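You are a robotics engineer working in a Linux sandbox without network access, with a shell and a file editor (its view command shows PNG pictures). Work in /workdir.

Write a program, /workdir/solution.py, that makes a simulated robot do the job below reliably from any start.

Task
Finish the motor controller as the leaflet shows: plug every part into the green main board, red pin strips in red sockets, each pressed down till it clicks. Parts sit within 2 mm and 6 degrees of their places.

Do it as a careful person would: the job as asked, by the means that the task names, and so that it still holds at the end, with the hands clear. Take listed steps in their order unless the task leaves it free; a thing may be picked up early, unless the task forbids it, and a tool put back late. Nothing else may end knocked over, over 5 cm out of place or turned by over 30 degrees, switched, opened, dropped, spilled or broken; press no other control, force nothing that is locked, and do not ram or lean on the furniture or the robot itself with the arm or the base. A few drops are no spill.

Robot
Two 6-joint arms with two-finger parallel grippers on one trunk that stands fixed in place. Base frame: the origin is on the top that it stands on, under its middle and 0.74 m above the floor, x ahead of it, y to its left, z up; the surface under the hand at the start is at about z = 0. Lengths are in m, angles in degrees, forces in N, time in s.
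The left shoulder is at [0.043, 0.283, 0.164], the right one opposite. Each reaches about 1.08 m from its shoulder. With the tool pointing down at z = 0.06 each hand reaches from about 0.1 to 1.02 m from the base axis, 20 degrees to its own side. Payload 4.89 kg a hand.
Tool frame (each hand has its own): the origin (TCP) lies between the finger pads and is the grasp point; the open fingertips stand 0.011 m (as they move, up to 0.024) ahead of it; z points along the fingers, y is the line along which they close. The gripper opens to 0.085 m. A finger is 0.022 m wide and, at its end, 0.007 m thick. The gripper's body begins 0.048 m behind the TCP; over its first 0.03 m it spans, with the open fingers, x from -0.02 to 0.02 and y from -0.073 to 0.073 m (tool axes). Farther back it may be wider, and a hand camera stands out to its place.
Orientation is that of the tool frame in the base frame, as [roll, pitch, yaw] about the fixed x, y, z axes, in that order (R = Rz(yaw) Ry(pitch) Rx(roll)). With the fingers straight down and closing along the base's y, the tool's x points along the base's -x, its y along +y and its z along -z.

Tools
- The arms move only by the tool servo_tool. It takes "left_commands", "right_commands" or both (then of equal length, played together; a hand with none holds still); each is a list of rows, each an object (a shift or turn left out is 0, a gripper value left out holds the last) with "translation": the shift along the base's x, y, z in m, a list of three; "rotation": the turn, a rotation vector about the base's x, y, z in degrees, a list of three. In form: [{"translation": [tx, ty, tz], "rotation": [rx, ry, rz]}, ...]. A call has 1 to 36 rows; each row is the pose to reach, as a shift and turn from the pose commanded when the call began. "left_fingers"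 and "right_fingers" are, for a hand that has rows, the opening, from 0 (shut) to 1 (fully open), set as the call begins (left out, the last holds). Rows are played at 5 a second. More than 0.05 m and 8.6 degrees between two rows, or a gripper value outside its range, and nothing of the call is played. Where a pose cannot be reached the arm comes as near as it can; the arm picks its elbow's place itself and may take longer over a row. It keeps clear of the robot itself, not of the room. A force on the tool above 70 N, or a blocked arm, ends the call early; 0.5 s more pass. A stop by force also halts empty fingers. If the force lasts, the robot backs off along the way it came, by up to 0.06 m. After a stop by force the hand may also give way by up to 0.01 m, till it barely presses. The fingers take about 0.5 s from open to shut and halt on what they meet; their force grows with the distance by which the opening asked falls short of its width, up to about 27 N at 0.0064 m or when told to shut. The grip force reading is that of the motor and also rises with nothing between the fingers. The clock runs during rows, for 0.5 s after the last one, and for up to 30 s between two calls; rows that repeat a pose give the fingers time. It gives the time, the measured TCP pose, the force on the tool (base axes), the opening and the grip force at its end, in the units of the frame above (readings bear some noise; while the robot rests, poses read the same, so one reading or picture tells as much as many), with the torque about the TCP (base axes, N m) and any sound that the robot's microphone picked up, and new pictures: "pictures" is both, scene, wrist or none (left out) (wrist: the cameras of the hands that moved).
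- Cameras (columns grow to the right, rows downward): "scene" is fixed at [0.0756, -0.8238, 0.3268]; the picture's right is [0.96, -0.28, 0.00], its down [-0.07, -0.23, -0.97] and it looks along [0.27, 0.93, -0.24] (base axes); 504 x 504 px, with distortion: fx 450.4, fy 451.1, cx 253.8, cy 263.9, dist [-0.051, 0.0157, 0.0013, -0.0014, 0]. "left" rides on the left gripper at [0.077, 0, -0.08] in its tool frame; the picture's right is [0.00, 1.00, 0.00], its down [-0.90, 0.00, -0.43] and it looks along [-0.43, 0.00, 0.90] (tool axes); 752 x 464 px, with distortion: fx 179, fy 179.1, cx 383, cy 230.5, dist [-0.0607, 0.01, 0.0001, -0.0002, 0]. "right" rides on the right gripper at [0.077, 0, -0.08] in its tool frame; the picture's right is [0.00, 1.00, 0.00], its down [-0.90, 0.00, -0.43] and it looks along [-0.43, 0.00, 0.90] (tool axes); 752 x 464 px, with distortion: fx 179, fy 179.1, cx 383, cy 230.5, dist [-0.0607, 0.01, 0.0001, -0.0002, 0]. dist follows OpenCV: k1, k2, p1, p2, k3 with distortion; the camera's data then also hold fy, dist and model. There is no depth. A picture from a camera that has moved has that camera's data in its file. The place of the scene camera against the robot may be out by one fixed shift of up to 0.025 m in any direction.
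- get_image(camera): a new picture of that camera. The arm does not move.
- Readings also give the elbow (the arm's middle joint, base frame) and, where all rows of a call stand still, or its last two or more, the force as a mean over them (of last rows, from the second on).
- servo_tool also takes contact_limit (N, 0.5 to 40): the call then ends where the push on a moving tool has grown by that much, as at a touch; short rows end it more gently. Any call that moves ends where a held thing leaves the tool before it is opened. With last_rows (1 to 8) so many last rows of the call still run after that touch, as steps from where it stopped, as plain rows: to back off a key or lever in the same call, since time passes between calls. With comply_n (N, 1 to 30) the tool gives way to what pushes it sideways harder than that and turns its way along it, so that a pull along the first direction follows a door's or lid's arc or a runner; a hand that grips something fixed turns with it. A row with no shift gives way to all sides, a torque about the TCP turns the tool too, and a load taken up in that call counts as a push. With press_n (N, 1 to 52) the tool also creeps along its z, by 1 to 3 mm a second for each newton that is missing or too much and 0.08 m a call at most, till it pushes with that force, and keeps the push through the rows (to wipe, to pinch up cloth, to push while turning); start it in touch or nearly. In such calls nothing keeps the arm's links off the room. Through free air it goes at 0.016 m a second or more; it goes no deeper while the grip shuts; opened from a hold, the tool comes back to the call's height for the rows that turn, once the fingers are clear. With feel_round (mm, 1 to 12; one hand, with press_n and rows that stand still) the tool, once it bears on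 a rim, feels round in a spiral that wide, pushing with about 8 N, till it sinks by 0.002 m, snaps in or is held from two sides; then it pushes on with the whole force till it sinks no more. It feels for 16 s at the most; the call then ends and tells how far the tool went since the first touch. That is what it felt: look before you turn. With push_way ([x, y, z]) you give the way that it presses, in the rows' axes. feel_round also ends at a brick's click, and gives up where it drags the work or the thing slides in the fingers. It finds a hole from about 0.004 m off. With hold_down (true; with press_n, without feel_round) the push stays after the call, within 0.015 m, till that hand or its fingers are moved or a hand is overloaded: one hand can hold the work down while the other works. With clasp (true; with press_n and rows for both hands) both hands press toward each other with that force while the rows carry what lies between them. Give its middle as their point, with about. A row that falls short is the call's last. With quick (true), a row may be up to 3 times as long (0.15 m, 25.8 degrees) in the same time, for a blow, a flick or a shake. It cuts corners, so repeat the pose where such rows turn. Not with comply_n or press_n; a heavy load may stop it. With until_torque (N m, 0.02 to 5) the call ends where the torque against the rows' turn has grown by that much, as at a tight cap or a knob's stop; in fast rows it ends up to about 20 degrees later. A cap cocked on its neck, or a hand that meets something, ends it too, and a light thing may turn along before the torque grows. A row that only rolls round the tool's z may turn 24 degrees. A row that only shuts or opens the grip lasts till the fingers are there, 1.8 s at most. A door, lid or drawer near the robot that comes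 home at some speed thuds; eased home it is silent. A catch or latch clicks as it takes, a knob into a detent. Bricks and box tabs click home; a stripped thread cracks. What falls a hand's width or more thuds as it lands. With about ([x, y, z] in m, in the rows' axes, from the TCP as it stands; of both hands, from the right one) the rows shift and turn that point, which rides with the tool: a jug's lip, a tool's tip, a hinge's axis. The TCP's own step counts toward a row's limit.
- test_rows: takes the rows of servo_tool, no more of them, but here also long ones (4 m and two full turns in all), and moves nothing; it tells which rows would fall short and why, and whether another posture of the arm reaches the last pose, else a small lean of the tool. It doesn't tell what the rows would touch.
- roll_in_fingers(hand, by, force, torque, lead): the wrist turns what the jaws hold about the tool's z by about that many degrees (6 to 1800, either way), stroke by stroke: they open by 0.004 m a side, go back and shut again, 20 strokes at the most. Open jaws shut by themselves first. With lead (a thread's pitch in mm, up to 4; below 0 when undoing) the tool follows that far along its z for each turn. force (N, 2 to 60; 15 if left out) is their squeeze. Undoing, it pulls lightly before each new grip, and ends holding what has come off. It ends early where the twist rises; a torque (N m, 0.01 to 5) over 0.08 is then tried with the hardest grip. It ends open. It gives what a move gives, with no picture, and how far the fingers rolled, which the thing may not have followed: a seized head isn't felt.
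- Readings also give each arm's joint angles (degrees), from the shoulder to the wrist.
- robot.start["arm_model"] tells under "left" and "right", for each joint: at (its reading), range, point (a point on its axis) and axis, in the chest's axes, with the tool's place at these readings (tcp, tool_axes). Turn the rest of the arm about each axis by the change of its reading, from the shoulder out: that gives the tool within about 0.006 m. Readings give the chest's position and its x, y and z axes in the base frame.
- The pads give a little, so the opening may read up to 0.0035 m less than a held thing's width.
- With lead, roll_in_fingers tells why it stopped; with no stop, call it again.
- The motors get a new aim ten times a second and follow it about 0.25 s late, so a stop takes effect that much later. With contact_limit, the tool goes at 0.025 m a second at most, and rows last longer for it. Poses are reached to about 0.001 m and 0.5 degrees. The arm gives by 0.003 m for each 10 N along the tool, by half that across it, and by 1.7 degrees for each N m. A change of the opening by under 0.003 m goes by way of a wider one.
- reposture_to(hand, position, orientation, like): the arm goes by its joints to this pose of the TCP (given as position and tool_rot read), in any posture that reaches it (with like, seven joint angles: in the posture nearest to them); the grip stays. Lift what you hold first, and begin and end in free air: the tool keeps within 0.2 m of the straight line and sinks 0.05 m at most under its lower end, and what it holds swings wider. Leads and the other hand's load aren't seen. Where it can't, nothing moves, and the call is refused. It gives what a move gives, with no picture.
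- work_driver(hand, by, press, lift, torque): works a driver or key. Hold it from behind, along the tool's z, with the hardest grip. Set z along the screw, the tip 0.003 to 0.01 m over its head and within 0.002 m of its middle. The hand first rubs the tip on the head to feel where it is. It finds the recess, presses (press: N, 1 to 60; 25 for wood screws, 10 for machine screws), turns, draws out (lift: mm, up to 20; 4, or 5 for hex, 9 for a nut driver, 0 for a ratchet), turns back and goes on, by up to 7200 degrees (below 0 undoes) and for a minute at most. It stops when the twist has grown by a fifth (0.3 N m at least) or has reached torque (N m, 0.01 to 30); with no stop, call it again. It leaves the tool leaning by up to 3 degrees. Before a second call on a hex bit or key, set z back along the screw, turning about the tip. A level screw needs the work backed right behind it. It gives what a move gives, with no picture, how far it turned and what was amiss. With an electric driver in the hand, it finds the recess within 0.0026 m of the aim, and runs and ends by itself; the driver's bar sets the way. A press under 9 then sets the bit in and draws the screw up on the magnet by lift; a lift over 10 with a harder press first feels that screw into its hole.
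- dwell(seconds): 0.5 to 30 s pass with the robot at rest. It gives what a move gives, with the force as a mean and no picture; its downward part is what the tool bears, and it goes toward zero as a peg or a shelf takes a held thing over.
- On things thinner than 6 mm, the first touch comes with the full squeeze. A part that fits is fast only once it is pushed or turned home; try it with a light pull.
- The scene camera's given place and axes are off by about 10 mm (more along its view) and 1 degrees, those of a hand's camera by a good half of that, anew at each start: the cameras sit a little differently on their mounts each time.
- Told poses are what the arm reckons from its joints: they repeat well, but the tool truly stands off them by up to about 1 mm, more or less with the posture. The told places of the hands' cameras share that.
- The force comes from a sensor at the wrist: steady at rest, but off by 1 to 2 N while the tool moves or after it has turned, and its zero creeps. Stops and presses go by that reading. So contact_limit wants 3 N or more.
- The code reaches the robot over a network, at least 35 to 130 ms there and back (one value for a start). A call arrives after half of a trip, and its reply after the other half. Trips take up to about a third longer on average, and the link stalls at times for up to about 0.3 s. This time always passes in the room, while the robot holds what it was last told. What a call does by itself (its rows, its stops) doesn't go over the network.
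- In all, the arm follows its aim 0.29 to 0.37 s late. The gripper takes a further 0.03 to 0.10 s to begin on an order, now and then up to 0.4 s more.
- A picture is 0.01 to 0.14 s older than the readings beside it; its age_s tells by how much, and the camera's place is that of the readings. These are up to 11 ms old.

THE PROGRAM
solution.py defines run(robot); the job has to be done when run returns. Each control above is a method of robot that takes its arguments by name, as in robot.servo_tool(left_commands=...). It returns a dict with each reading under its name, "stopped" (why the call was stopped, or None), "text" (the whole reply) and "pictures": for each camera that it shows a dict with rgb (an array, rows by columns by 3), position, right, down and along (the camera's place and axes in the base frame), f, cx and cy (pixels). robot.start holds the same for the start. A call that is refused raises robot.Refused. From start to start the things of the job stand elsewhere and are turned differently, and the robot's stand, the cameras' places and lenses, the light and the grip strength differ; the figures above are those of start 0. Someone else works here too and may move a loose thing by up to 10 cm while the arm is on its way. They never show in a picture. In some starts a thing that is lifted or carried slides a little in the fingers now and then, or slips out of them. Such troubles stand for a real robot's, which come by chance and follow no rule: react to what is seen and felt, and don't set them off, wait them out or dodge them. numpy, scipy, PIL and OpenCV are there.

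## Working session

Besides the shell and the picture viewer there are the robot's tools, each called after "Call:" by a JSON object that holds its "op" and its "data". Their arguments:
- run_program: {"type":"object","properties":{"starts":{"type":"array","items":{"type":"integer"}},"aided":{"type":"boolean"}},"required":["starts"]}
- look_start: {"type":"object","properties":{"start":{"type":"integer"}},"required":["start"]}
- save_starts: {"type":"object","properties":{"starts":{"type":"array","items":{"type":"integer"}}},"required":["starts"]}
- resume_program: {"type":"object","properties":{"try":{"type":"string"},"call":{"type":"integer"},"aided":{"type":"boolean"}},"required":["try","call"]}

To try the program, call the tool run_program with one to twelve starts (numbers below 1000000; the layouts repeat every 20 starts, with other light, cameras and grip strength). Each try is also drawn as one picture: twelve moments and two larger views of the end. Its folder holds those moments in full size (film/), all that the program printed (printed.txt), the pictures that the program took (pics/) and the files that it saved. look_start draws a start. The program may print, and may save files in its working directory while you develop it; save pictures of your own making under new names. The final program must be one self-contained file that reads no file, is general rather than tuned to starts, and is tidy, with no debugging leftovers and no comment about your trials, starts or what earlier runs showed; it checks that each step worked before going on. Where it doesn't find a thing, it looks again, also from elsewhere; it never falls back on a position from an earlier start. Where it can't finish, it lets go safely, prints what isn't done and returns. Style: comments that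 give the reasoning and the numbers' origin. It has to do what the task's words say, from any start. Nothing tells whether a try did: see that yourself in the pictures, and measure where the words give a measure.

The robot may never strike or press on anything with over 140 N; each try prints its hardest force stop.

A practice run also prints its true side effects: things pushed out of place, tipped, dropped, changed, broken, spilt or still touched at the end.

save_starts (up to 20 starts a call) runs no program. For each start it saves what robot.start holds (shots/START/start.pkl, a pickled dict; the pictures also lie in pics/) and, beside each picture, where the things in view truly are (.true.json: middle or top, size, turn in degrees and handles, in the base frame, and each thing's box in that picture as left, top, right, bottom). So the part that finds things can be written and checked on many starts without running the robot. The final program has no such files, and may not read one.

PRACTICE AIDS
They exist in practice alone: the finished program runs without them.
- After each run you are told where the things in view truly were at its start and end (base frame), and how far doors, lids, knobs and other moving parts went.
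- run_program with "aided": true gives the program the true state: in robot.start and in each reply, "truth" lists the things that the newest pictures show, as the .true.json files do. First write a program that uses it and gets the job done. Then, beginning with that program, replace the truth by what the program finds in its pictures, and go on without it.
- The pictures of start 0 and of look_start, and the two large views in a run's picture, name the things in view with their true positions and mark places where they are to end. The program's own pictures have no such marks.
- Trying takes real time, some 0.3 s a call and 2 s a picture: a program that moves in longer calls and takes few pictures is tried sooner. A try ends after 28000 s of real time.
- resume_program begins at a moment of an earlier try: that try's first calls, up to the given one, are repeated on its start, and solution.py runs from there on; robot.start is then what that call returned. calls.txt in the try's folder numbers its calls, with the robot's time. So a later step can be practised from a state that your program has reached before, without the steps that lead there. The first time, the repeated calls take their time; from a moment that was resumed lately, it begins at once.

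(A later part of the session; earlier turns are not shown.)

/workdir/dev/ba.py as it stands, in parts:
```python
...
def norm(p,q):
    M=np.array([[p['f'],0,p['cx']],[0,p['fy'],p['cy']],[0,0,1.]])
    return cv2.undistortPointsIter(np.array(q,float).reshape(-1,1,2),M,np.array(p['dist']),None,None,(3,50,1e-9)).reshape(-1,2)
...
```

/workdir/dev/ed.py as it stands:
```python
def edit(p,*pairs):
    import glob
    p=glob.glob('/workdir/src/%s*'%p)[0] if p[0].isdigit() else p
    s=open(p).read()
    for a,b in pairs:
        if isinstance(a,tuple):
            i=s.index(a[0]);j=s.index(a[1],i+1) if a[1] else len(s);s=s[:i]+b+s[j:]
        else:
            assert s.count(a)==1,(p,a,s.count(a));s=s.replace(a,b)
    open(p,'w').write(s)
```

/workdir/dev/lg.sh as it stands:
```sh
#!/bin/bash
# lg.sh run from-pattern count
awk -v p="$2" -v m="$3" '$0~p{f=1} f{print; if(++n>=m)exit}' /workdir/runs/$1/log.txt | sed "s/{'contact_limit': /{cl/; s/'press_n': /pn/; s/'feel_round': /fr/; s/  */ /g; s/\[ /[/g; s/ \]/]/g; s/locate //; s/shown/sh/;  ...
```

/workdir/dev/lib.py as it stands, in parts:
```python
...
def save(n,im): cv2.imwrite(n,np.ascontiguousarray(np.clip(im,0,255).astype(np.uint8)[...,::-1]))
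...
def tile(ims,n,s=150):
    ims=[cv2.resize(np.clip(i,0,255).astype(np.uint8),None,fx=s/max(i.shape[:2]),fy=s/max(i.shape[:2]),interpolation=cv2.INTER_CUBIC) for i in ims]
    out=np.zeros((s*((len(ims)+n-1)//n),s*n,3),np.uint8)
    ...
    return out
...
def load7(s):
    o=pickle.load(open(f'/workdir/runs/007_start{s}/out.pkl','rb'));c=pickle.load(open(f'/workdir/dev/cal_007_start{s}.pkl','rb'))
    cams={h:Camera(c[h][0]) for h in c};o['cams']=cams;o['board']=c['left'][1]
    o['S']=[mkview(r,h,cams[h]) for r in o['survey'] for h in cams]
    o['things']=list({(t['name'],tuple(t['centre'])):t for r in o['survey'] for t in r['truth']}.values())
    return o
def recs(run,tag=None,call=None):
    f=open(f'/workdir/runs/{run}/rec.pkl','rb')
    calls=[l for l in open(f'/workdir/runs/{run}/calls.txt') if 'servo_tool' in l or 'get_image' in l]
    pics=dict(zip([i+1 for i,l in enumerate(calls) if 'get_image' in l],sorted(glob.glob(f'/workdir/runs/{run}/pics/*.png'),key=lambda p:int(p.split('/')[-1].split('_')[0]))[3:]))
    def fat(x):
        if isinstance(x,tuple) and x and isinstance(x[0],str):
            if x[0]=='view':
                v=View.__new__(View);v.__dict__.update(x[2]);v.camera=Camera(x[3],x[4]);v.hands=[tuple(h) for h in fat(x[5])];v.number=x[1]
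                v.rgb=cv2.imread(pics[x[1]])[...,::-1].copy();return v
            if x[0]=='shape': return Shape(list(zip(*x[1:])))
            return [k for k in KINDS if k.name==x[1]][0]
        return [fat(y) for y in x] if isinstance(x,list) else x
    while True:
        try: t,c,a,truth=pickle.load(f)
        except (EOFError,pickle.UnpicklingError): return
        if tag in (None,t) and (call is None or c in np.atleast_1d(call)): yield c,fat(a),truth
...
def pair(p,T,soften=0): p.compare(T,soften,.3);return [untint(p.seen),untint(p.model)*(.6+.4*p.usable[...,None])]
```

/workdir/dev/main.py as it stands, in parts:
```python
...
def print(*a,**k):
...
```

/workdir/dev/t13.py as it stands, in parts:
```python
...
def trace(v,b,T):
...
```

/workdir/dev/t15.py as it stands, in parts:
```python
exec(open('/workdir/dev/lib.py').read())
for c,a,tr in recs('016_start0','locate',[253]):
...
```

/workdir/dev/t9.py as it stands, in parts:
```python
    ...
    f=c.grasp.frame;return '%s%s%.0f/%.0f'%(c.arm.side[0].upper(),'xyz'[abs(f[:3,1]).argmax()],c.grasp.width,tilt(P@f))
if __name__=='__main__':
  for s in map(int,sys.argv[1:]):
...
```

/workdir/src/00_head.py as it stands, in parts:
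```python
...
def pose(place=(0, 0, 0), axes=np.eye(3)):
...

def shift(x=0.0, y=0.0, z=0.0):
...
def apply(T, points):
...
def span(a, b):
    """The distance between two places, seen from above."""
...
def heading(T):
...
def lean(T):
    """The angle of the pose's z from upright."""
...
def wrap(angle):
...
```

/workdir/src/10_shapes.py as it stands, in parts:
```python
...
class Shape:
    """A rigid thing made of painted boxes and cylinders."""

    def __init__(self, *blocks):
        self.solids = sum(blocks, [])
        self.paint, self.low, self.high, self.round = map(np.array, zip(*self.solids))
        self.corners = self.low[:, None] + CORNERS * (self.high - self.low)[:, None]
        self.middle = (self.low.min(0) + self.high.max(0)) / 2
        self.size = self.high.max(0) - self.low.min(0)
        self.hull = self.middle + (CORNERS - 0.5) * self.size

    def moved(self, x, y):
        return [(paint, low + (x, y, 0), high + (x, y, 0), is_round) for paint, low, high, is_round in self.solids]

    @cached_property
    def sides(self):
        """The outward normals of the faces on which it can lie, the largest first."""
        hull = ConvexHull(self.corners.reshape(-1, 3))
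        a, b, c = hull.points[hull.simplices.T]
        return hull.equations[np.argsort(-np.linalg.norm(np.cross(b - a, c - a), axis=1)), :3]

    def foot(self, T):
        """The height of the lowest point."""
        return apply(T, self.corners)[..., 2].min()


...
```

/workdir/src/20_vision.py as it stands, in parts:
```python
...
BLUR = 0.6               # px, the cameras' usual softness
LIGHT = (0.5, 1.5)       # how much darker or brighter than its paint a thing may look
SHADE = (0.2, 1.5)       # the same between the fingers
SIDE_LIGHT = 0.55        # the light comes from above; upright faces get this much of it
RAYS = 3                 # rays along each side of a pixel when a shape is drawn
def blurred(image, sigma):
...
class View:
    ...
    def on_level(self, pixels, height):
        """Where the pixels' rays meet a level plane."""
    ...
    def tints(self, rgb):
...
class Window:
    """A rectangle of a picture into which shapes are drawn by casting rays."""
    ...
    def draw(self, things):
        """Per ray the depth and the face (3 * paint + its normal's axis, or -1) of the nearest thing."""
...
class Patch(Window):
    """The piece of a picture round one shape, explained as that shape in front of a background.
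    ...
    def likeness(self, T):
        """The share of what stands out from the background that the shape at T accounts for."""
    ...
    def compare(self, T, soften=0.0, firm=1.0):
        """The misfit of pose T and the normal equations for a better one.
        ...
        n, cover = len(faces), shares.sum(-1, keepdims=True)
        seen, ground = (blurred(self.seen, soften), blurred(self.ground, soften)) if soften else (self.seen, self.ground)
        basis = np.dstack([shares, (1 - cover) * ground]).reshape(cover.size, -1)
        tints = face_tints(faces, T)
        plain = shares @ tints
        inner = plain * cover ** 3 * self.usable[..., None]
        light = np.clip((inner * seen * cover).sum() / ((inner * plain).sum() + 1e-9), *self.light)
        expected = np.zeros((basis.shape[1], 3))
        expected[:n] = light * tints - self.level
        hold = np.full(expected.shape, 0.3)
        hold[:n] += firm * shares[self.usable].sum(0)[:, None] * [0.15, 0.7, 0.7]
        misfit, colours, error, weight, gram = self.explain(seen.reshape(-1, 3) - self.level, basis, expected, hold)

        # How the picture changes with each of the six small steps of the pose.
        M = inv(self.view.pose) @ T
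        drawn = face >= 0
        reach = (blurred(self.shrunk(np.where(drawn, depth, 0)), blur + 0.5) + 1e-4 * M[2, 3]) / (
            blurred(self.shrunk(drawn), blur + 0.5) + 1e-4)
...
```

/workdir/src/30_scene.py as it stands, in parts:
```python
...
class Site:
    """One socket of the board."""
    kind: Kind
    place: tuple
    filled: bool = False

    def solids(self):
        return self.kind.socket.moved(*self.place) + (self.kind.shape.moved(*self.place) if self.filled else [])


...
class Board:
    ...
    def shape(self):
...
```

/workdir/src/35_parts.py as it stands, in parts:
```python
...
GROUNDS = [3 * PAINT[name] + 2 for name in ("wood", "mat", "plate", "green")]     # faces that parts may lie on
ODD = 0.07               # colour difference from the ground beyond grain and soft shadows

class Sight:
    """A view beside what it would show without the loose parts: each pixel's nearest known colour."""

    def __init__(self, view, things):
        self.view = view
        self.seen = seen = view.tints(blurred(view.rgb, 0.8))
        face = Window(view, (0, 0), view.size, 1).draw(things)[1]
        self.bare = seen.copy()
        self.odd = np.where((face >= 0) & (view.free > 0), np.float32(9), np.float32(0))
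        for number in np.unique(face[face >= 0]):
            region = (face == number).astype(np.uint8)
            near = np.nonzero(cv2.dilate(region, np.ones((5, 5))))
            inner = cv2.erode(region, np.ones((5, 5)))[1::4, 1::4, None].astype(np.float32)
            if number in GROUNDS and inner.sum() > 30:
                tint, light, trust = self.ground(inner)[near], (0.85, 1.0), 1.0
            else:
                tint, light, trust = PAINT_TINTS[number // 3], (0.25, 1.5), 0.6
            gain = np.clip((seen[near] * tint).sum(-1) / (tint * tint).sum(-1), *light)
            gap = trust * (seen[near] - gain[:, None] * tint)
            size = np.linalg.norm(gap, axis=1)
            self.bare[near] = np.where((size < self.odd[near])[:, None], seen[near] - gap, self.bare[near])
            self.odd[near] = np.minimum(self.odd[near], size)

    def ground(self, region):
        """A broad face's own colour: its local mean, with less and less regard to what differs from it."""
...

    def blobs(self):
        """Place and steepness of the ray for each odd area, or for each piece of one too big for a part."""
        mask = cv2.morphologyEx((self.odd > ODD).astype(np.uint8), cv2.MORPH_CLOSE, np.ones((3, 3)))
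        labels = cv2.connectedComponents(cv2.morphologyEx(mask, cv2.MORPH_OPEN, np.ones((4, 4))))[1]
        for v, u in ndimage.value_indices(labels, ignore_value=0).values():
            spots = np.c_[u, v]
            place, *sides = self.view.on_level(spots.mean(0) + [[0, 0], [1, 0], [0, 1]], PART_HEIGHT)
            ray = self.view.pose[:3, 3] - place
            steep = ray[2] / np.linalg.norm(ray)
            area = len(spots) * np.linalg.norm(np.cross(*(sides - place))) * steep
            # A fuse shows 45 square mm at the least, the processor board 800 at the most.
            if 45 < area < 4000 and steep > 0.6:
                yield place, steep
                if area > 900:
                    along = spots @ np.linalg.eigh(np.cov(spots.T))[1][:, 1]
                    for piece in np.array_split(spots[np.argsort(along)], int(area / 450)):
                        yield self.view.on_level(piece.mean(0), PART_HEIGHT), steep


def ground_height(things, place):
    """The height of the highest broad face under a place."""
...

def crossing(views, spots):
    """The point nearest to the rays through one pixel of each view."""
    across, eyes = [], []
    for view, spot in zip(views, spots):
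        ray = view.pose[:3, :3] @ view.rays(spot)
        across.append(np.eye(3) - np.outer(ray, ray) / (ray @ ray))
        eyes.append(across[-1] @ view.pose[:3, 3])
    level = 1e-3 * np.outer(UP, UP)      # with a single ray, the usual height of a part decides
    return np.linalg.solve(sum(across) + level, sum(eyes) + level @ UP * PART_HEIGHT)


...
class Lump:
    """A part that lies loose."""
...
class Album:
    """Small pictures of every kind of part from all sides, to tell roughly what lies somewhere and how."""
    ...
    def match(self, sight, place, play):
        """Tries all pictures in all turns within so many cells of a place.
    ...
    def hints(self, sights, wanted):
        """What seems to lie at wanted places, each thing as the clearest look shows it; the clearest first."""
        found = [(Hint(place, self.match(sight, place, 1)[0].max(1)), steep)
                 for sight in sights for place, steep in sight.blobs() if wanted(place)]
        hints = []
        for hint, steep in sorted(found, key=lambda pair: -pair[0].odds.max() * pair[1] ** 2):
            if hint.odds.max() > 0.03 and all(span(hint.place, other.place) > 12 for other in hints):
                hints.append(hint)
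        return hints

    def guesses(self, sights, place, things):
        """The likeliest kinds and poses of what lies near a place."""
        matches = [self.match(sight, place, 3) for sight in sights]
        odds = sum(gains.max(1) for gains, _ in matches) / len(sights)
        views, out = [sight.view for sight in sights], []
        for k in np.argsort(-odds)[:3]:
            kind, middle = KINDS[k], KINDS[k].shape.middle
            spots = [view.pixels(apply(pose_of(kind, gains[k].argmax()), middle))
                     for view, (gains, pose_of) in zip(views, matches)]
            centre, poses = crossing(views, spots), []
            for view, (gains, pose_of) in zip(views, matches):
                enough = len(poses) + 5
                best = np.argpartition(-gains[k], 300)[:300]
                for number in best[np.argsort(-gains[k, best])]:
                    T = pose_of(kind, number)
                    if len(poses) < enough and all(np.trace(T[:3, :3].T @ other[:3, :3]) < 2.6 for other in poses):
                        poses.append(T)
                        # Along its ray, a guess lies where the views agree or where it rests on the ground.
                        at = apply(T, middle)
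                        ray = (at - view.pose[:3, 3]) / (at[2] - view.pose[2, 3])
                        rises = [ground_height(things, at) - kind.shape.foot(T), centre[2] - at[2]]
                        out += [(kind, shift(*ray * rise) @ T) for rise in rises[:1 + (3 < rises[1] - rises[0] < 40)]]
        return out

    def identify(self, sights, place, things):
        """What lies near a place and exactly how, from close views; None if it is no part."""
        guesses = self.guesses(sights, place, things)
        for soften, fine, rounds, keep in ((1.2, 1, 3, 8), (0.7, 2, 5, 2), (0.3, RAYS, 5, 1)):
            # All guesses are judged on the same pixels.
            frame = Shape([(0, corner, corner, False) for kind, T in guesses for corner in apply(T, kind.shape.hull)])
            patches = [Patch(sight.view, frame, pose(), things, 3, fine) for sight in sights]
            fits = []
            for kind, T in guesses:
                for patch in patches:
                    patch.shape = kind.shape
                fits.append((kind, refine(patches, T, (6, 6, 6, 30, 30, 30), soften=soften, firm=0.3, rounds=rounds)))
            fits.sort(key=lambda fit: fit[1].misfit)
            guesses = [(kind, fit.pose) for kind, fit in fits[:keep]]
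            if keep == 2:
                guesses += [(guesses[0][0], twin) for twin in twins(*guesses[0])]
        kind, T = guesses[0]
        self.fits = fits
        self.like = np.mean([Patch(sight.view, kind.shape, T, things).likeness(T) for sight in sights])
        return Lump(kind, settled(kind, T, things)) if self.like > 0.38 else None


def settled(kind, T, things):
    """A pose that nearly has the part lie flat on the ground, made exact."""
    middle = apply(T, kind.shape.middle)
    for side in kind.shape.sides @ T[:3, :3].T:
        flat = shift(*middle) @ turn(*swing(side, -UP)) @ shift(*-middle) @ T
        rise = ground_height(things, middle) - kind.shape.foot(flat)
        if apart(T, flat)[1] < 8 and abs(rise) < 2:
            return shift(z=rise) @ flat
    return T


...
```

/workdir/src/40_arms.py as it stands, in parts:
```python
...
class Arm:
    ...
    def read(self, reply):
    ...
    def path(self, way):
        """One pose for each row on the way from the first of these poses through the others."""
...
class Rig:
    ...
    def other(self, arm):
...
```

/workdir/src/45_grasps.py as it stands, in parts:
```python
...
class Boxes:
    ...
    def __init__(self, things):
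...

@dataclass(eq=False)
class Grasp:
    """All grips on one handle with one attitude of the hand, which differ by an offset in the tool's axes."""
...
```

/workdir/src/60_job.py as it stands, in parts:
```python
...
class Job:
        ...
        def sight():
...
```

```bash
cd /workdir
cat > dev/t16.py <<'E'
# identify benchmark over recorded runs:  t16.py runs-glob [verbose]
exec(open('/workdir/dev/lib.py').read())
from multiprocessing import Pool
def kind_of(t): return next((k for k in KINDS if k.name in t['name']),None)
A=Album()
def one(run):
    out=[]
    for c,(V,place,things),tr in recs(run,'identify'):
        things=[tuple(t) for t in things];place=np.array(place)
        B=things[4];loose=[]
        for t in tr:
            k=kind_of(t)
            if not k: continue
            p=np.array(t['centre'])*1e3;q=apply(inv(B[1]),p)
            if t['tilt']<12 and any(span(q,s)<4 for s in k.places): continue
            if span(p,place)<14: loose.append((span(p,place),k,p,t))
        l=A.identify([Sight(v,things) for v in V],place,things);k,f=A.fits[0]
        if loose:
            _,tk,p,t=min(loose,key=lambda x:x[0]);T=l.pose if l else f.pose;d=np.linalg.norm(apply(T,k.shape.middle)-p);dy=wrap(heading(T)-t['yaw'])
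            ok=k is tk and abs(lean(T)-t['tilt'])<10 and d<3.5 and (abs(dy)<10 or 'buz' in t['name'] or ('fuse' in t['name'] or 'term' in t['name']) and abs(dy)>170)
            out.append((run,c,'T' if ok else 'W',A.like,tk.name[:6],k.name[:6],round(d,1),round(lean(T)),t['tilt'],round(dy)))
        else: out.append((run,c,'N',A.like,k.name[:6],place[:2].round().tolist()))
    return out
if __name__=='__main__':
    runs=[r.split('/')[-1] for g in sys.argv[1:] for r in sorted(glob.glob('/workdir/runs/'+g)) if os.path.exists(r+'/rec.pkl')]
    R=sum(Pool(2).map(one,runs,1),[])
    for tag in 'TWN':
        x=sorted([r for r in R if r[2]==tag],key=lambda r:r[3]*(1 if tag=='T' else -1));print(tag,len(x),np.percentile([r[3] for r in x] or [0],[0,10,50,90,100]))
        for r in x[:8]: print('  ',r[0],r[1],'%.2f'%r[3],*r[4:])
E
time python3 dev/t16.py '016*'
```

```text
T 125 [0.03 0.3  0.8  0.88 0.9 ]
   016_start0 220 0.03 yellow yellow 0.9 88 86 180
   016_start0 369 0.07 yellow yellow 0.6 88 86 180
   016_start4 605 0.12 relay relay 1.5 98 98 -1
   016_start4 273 0.18 relay relay 1.6 99 98 0
   016_start4 449 0.18 relay relay 1.6 100 98 0
   016_start4 444 0.19 relay relay 1.4 99 98 0
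   016_start4 444 0.19 relay relay 1.4 99 98 0
   016_start4 597 0.20 relay relay 1.4 99 98 0
W 25 [-0.37 -0.05  0.1   0.28  0.69]
   016_start18 179 0.69 relay relay 1.8 90 90 -108
   016_start4 374 0.33 relay relay 1.4 99 98 180
   016_start4 556 0.31 relay relay 0.4 97 98 179
   016_start4 609 0.24 relay relay 1.4 101 98 180
   016_start4 333 0.23 relay relay 1.6 101 98 -180
   016_start4 268 0.23 relay relay 1.4 98 98 -180
   016_start4 242 0.23 relay relay 1.1 96 98 179
   016_start4 374 0.22 relay relay 3.2 98 98 87
N 136 [-8.56 -0.66 -0.19  0.1   0.85]
   016_start15 846 0.85 buzzer [284.0, 5.0]
   016_start15 517 0.37 relay [342.0, 82.0]
   016_start15 374 0.33 relay [340.0, 81.0]
   016_start4 551 0.29 relay [315.0, 31.0]
   016_start15 716 0.20 radio  [265.0, 120.0]
   016_start15 414 0.20 radio  [265.0, 107.0]
   016_start4 285 0.17 radio  [269.0, 44.0]
   016_start4 449 0.16 relay [308.0, 27.0]
real	7m56.858s
user	14m11.739s
sys	0m12.944s
```

```bash
cd /workdir; cat > dev/t15.py <<'E'
exec(open('/workdir/dev/lib.py').read())
A=Album();ims=[]
for run,calls,name in (('016_start4',[273,605],'relay'),('016_start15',range(300,760),'red bl')):
  n=0
  for c,(V,place,things),tr in recs(run,'identify',calls):
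    t=[t for t in tr if name in t['name']]
    if not t or span(np.array(t[0]['centre'])*1e3,place)>14 or n>2: continue
    things=[tuple(t) for t in things];n+=1
    A.identify([Sight(v,things) for v in V],np.array(place),things);k,f=A.fits[0];print(run,c,k.name,t[0]['centre'],t[0]['tilt'],place)
    for v in V:
        p=Patch(v,k.shape,f.pose,things);print('  ',p.likeness(f.pose),p.empty_misfit,1-p.compare(f.pose,.7,.02)[0]/p.empty_misfit);ims+=[x*1.5 for x in pair(p,f.pose)]
save('o.png',tile(ims,8,160))
E
python3 dev/t15.py; dev/lg.sh 016_start15 "^.28[0-9]" 34 150
```

```text
016_start4 273 relay [0.312, 0.012, 0.035] 98 [316.2    4.87  16.  ]
   0.5245310058436186 1.6640496659153334 0.5828194095770003
   -0.16410391044303596 0.381472428670734 -0.09535928197908006
016_start4 273 relay [0.312, 0.012, 0.035] 98 [310.26  24.85  16.  ]
   0.2013730356522455 1.7193843549203316 0.32848310190079566
   -0.31169835951545277 0.36497685794003654 -0.08584253865370117
016_start4 605 relay [0.312, 0.012, 0.035] 98 [309.86  19.15  16.  ]
   0.33202218707545017 1.7754794253690442 0.46888849695240586
   -0.22467301558719166 0.36122128356376026 -0.14171225205900928
016_start15 321 buzzer [0.304, 0.187, 0.027] 86 [293.52 186.32  16.  ]
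   0.12535736635915495 3.2239707559031814 0.20867389687046078
   0.13835946045970293 2.9828161377696807 0.20640594303464777
016_start15 466 radio module [0.304, 0.187, 0.027] 86 [293.88 184.01  16.  ]
   -0.35994932369290433 4.682514826192312 -0.08322697727742545
   -0.3754635448442196 2.6496312364092565 -0.09656348425448402
016_start15 539 buzzer [0.304, 0.187, 0.027] 86 [293.36 186.74  16.  ]
   -0.015418053405502175 3.496315133538087 0.05534985104874268
   0.11657521071110455 2.450137853149112 0.19154541178906825
[281 511] check_load like 0.24 [0. -0.6 -0.7] [-0.2 3.5 -0.] TRUE d[1.9 0.1 -0.3] y-91 t86 h-91 l87
[281 511] for_load Rx19/90[0. 0.4 -2.7] > Ly4/15[4. -0. 8.6] (-2.7)
[285 523] hand_over like 0.81 [-0.1 0.2 -1.6] [0.1 -0.8 -0.] TRUE d[0.9 0.7 -1.3] y8 t45 h9 l46
[286 525] l {cl5} [438.7 25.1 105.5] F [0.2, 0.1, -0.7] op 12.0 
[287 526] l [438.6 25.4 105.4] F [0.1, 0.6, -0.3] op 5.6 
[291 534] check_load like 0.49 [-0. 0.1 0.6] [0.2 1.4 -0.] TRUE d[-0.6 -0.5 0.8] y9 t45 h9 l47
[291 534] for_load Ly6/15[3.9 -0. 8.9] (-0.2)
[293 542] board [330. 129.7 33.1] h-90.1 l0.2
[293 542] check_load like 0.32 [0. -0.3 1.5] [0.1 5.1 -0.] TRUE d[0.8 0.1 -0.] y-90 t1 h-90 l0
[295 544] board [329.8 129.7 32.9] h-90.1 l0.4
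[295 544] check_load like 0.26 [-0. -0.3 1.3] [0. 4.6 -0.] TRUE d[0.4 0.1 0.9] y-90 t1 h-90 l0
[296 546] l {cl4} [289. 190.5 66.1] F [1.2, 0.0, 0.7] op 5.6 ['TOUCH']
[297 548] l {pn30} [290.4 189.9 59.3] F [-2.3, 0.9, 24.0] op 5.2 
[301 552] board [329.8 129.7 33.1] h-90.1 l0.3
[301 552] plug like -2.35 [3.4 -0.2 0.] [0. 0.1 -0.9] TRUE d[0.7 16.1 -9.6] y-98 t86 h-90 l0
[301 552] PRINT red blade fuse: it doesn't stand in its socket
[316 569] board [331.4 129.7 32.7] h-90.2 l0.4
[316 569] stock 26 mat [326.6 129.9 -0.] h-89.6 l0.0 leaf [522. 76. 0.] h2.0 l60.0
[321 581] identify [293.5 186.3 16.] buzzer like 0.13 REJECTED
[321 581] identify [290.4 198.5 16.] buzzer like 0.03 REJECTED
[321 581] identify [287.6 211.2 16.] buzzer like -0.07 REJECTED
[325 596] identify [291.6 195.4 16.] radio module like -0.24 REJECTED
[325 596] identify [278.7 203.3 16.] buzzer like -0.27 REJECTED
[330 614] identify [372.4 -3.5 16.] terminal block like 0.83 [369.9 -6.6 14.] h-178.7 l0.0 TRUE d[-1.9 0.6 0.2] y-179 t0
[334 621] identify [439.5 -133.5 16.] yellow blade fuse like 0.84 [441.7 -130.3 9.9] h166.0 l86.6 TRUE d[-1.9 1.5 -0.1] y-14 t86
[347 635] board [329.8 129.4 33.2] h-90.2 l0.6
[347 635] stock 13 mat [326.6 129.9 -0.] h-89.6 l0.0 leaf [522. 76. 0.] h2.0 l60.0
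[352 646] identify [278.2 204.6 16.] buzzer like -0.08 REJECTED
[357 658] identify [373.6 -4.1 16.] terminal block like 0.81 [369.9 -6.7 14.] h-178.4 l0.0 TRUE d[-1.9 0.6 0.2] y-179 t0
[357 658] identify [377. 14.4 16.] radio module like -0.48 REJECTED
[361 668] identify [439.3 -136.5 16.] yellow blade fuse like 0.88 [441.9 -130.2 9.9] h166.9 l86.6 TRUE d[-2.2 1.3 -0.1] y-14 t86
[366 678] identify [302.6 7.4 16.] buzzer like 0.89 [300.6 5.2 14.] h-176.5 l0.0 TRUE d[-0.6 0.8 0.5] y-180 t0
[366 678] identify [280.3 52.5 16.] buzzer like -0.24 REJECTED
[370 689] identify [303.1 5.6 16.] buzzer like 0.76 [301.2 5.5 14.] h-52.6 l0.0 TRUE d[-1.2 0.5 0.5] y-180 t0
```

View /workdir/o.png

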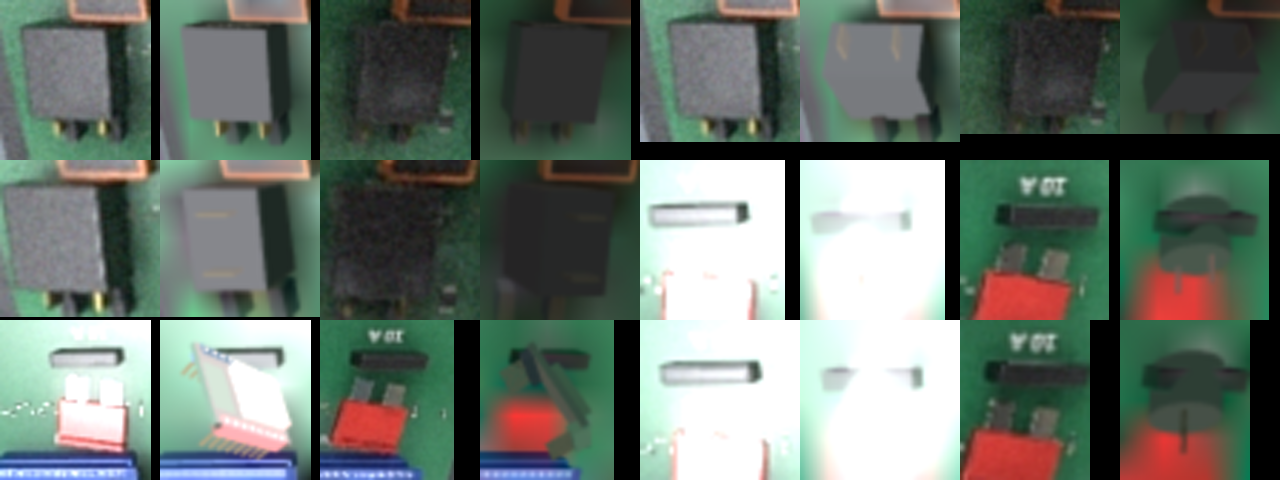

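```bash
cd /workdir; git init -q . 2>/dev/null; printf 'runs\nshots\n*.png\n*.pkl\nstart0\n' > .gitignore; git add -A >/dev/null 2>&1; git -c user.name=a -c user.email=a@b commit -qm base 2>&1 | tail -1; cat > /tmp/e.py <<'E'
exec(open('dev/ed.py').read())
edit('20',("""LIGHT = (0.5, 1.5)       # how much darker or brighter than its paint a thing may look
SHADE = (0.2, 1.5)       # the same between the fingers
""","""LIGHT = (0.4, 1.1)       # how much darker or brighter than its paint a thing may look, glare aside
SHADE = (0.2, 1.1)       # the same between the fingers
"""),
("""        expected[:n] = light * tints - self.level
""","""        glare = (inner * (seen * cover - light * plain))[..., 0].sum() / (inner[..., 0].sum() + 1e-9)
        expected[:n] = light * tints + (0.75 * max(glare, 0), 0, 0) - self.level
"""))
edit('35',(('    def __init__(self, view, things):\n        self.view = view','        self.bare = seen.copy()'),'''    def __init__(self, view, things):
        self.view, self.things = view, things
        face = Window(view, (0, 0), view.size, 1).draw(things)[1]
        rgb = blurred(view.rgb, 0.8).astype(np.float32)
        green = (face == 3 * PAINT["green"] + 2) & (view.free > 0)
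        if green.any():      # The board is glossy; what is brighter than the rest of it and wider than a part is glare.
            board = cv2.morphologyEx(green.astype(np.uint8), cv2.MORPH_CLOSE, np.ones((31, 31)))[..., None]
            broad = cv2.morphologyEx(cv2.medianBlur(view.rgb, 9), cv2.MORPH_OPEN, np.ones((23, 23)))
            rgb = np.maximum(rgb - board * np.maximum(broad - np.percentile(rgb[green], 30, axis=0), 0), 0.3 * rgb)
        self.seen = seen = view.tints(rgb)
'''),
("    def blobs(self):\n","    @cached_property\n    def blobs(self):\n"),
("""        for v, u in ndimage.value_indices(labels, ignore_value=0).values():
            spots = np.c_[u, v]
            place, *sides = self.view.on_level(spots.mean(0) + [[0, 0], [1, 0], [0, 1]], PART_HEIGHT)
""","""        blobs = []
        for v, u in ndimage.value_indices(labels, ignore_value=0).values():
            spots = np.c_[u, v]
            height = ground_height(self.things, self.view.on_level(spots.mean(0), SOCKET_TOP)) + PART_HEIGHT
            place, *sides = self.view.on_level(spots.mean(0) + [[0, 0], [1, 0], [0, 1]], height)
"""),
("                yield place, steep\n","                blobs.append((place, steep))\n"),
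("""                        yield self.view.on_level(piece.mean(0), PART_HEIGHT), steep
""","""                        blobs.append((self.view.on_level(piece.mean(0), height), steep))
        return blobs

    def spot(self, place):
        \"\"\"Where this view shows what another has at the place; they differ if it lies higher than supposed.\"\"\"
        nearest = min((at for at, _ in self.blobs), key=lambda at: span(at, place), default=place)
        return nearest if span(nearest, place) < 20 else place
"""),
(("def crossing(","@dataclass(eq=False)\nclass Hint"),'''def crossing(views, points):
    """The point nearest to the rays from each view through its point."""
    across, eyes = [], []
    for view, point in zip(views, points):
        ray = point - view.pose[:3, 3]
        across.append(np.eye(3) - np.outer(ray, ray) / (ray @ ray) * 0.999)
        eyes.append(across[-1] @ point)
    return np.linalg.solve(sum(across), sum(eyes))


'''),
("ODD = 0.07 ","PART_HEIGHT = 7          # of a loose part's middle above the ground, roughly\nODD = 0.07 "),
("sight.blobs() if","sight.blobs if"),
(("    def guesses(","    def identify("),'''    def guesses(self, sights, place, things, wanted):
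        """The likeliest kinds and poses of what lies near a place, the wanted kind among them."""
        matches = [(sight.view, *self.match(sight, sight.spot(place), 3)) for sight in sights]
        odds = np.array([gains.max(1) / max(gains.max(), 0.03) for _, gains, _ in matches])
        out = []
        for k in {*np.argsort(-odds.sum(0))[:2], *odds.argmax(1), KINDS.index(wanted)}:
            kind, middle = KINDS[k], KINDS[k].shape.middle
            pair = [matches[i] for i in np.argsort(-odds[:, k])[:2]]
            centre = crossing([view for view, _, _ in pair],
                              [apply(pose_of(kind, gains[k].argmax()), middle) for _, gains, pose_of in pair])
            poses = []
            for view, gains, pose_of in pair:
                enough = len(poses) + 5 + 2 * (kind is wanted)
                best = np.argpartition(-gains[k], 300)[:300]
                for number in best[np.argsort(-gains[k, best])]:
                    T = pose_of(kind, number)
                    if len(poses) < enough and all(np.trace(T[:3, :3].T @ other[:3, :3]) < 2.6 for other in poses):
                        poses.append(T)
                        # Along its ray, a guess lies where the views agree or where it rests on the ground.
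                        at = apply(T, middle)
                        ray = (at - view.pose[:3, 3]) / (at[2] - view.pose[2, 3])
                        rises = [ground_height(things, at) - kind.shape.foot(T), centre[2] - at[2]]
                        out += [(kind, shift(*ray * rise) @ T) for rise in rises[:1 + (3 < rises[1] - rises[0] < 40)]]
        return out

'''),
("def identify(self, sights, place, things):","def identify(self, sights, place, things, wanted):"),
('''exactly how, from close views; None if it is no part."""
        guesses = self.guesses(sights, place, things)''','''exactly how, from close views."""
        guesses = self.guesses(sights, place, things, wanted)'''),
(("        self.fits = fits","def settled("),'''        patches = [Patch(sight.view, kind.shape, T, things) for sight in sights]
        likeness = np.average([patch.likeness(T) for patch in patches], weights=[patch.empty_misfit + 1e-9 for patch in patches])
        return Lump(kind, settled(kind, T, things), likeness)


'''),
("""    kind: Kind
    pose: np.ndarray

    @property""","""    kind: Kind
    pose: np.ndarray
    likeness: float = 1.0

    @property"""))
E
python3 /tmp/e.py; python3 - <<'E'
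s=open('dev/t16.py').read()
s=s.replace("        l=A.identify([Sight(v,things) for v in V],place,things);k,f=A.fits[0]\n","""        key=(min(loose,key=lambda x:x[0])[2][:2]//10 if loose else place[:2]//60).tobytes();seen[key]+=1
        if seen[key]>(5 if loose else 2): continue
        place[2]=ground_height(things,place)+7
        l=A.identify([Sight(v,things) for v in V],place,things,min(loose,key=lambda x:x[0])[1] if loose else KINDS[c%8]);k=l.kind;A.like=l.likeness
""").replace("    out=[]\n","    out=[];seen=Counter()\n").replace("(V,place,things),tr","(V,place,things,*_),tr")
open('dev/t16.py','w').write(s)
E
time python3 dev/t16.py '016*'
```

```text
bash: line 118: git: command not found
T 90 [0.2  0.56 0.78 0.88 0.93]
   016_start15 321 0.20 red bl red bl 0.4 87 86 -1
   016_start0 220 0.25 yellow yellow 1.0 87 86 0
   016_start15 815 0.30 yellow yellow 1.8 87 86 0
   016_start0 369 0.34 yellow yellow 0.4 87 86 180
   016_start0 317 0.34 yellow yellow 0.3 87 86 0
   016_start15 466 0.37 red bl red bl 0.6 87 86 179
   016_start15 244 0.38 red bl red bl 1.9 87 86 -180
   016_start4 268 0.40 relay relay 1.4 98 98 0
W 6 [-0.13  0.03  0.24  0.48  0.7 ]
   016_start18 179 0.70 relay relay 1.8 90 90 -68
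   016_start4 242 0.26 relay relay 3.5 81 98 -88
   016_start4 242 0.26 relay relay 3.5 81 98 -88
   016_start4 246 0.22 relay relay 10.1 143 98 90
   016_start15 539 0.19 red bl red bl 3.8 69 86 21
   016_start0 43 -0.13 steppe buzzer 19.4 118 0 -8
N 41 [-1.48 -0.94 -0.07  0.08  0.35]
   016_start4 290 0.35 termin [318.0, -241.0]
   016_start4 379 0.26 relay [324.0, 21.0]
   016_start15 414 0.19 radio  [265.0, 107.0]
   016_start15 257 0.18 radio  [279.0, 76.0]
   016_start4 417 0.08 buzzer [279.0, -4.0]
   016_start4 281 0.08 radio  [270.0, 104.0]
   016_start4 449 0.07 buzzer [308.0, 27.0]
   016_start4 277 0.04 yellow [578.0, 294.0]
real	3m54.023s
user	6m25.525s
sys	0m6.816s
```

```bash
cd /workdir; cp -r src /tmp/src_bak1; cat >> dev/lib.py <<'E'
def pic(run,call):
    calls=[l for l in open(f'/workdir/runs/{run}/calls.txt') if 'servo_tool' in l or 'get_image' in l]
    pics=dict(zip([i+1 for i,l in enumerate(calls) if 'get_image' in l],sorted(glob.glob(f'/workdir/runs/{run}/pics/*.png'),key=lambda p:int(p.split('/')[-1].split('_')[0]))[3:]))
    return cv2.imread(pics[call])[...,::-1]
E
python3 -c "
exec(open('/workdir/dev/lib.py').read())
save('o.png',np.hstack([pic('016_start4',303)[:,100:700],pic('016_start4',349)[:,100:700]]))"; sed -n '350,354p' runs/016_start4/calls.txt
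```

```text
350 640.7 s get_image
351 647.4 s servo_tool
352 649.5 s servo_tool
353 649.6 s get_image
354 651.0 s servo_tool
```

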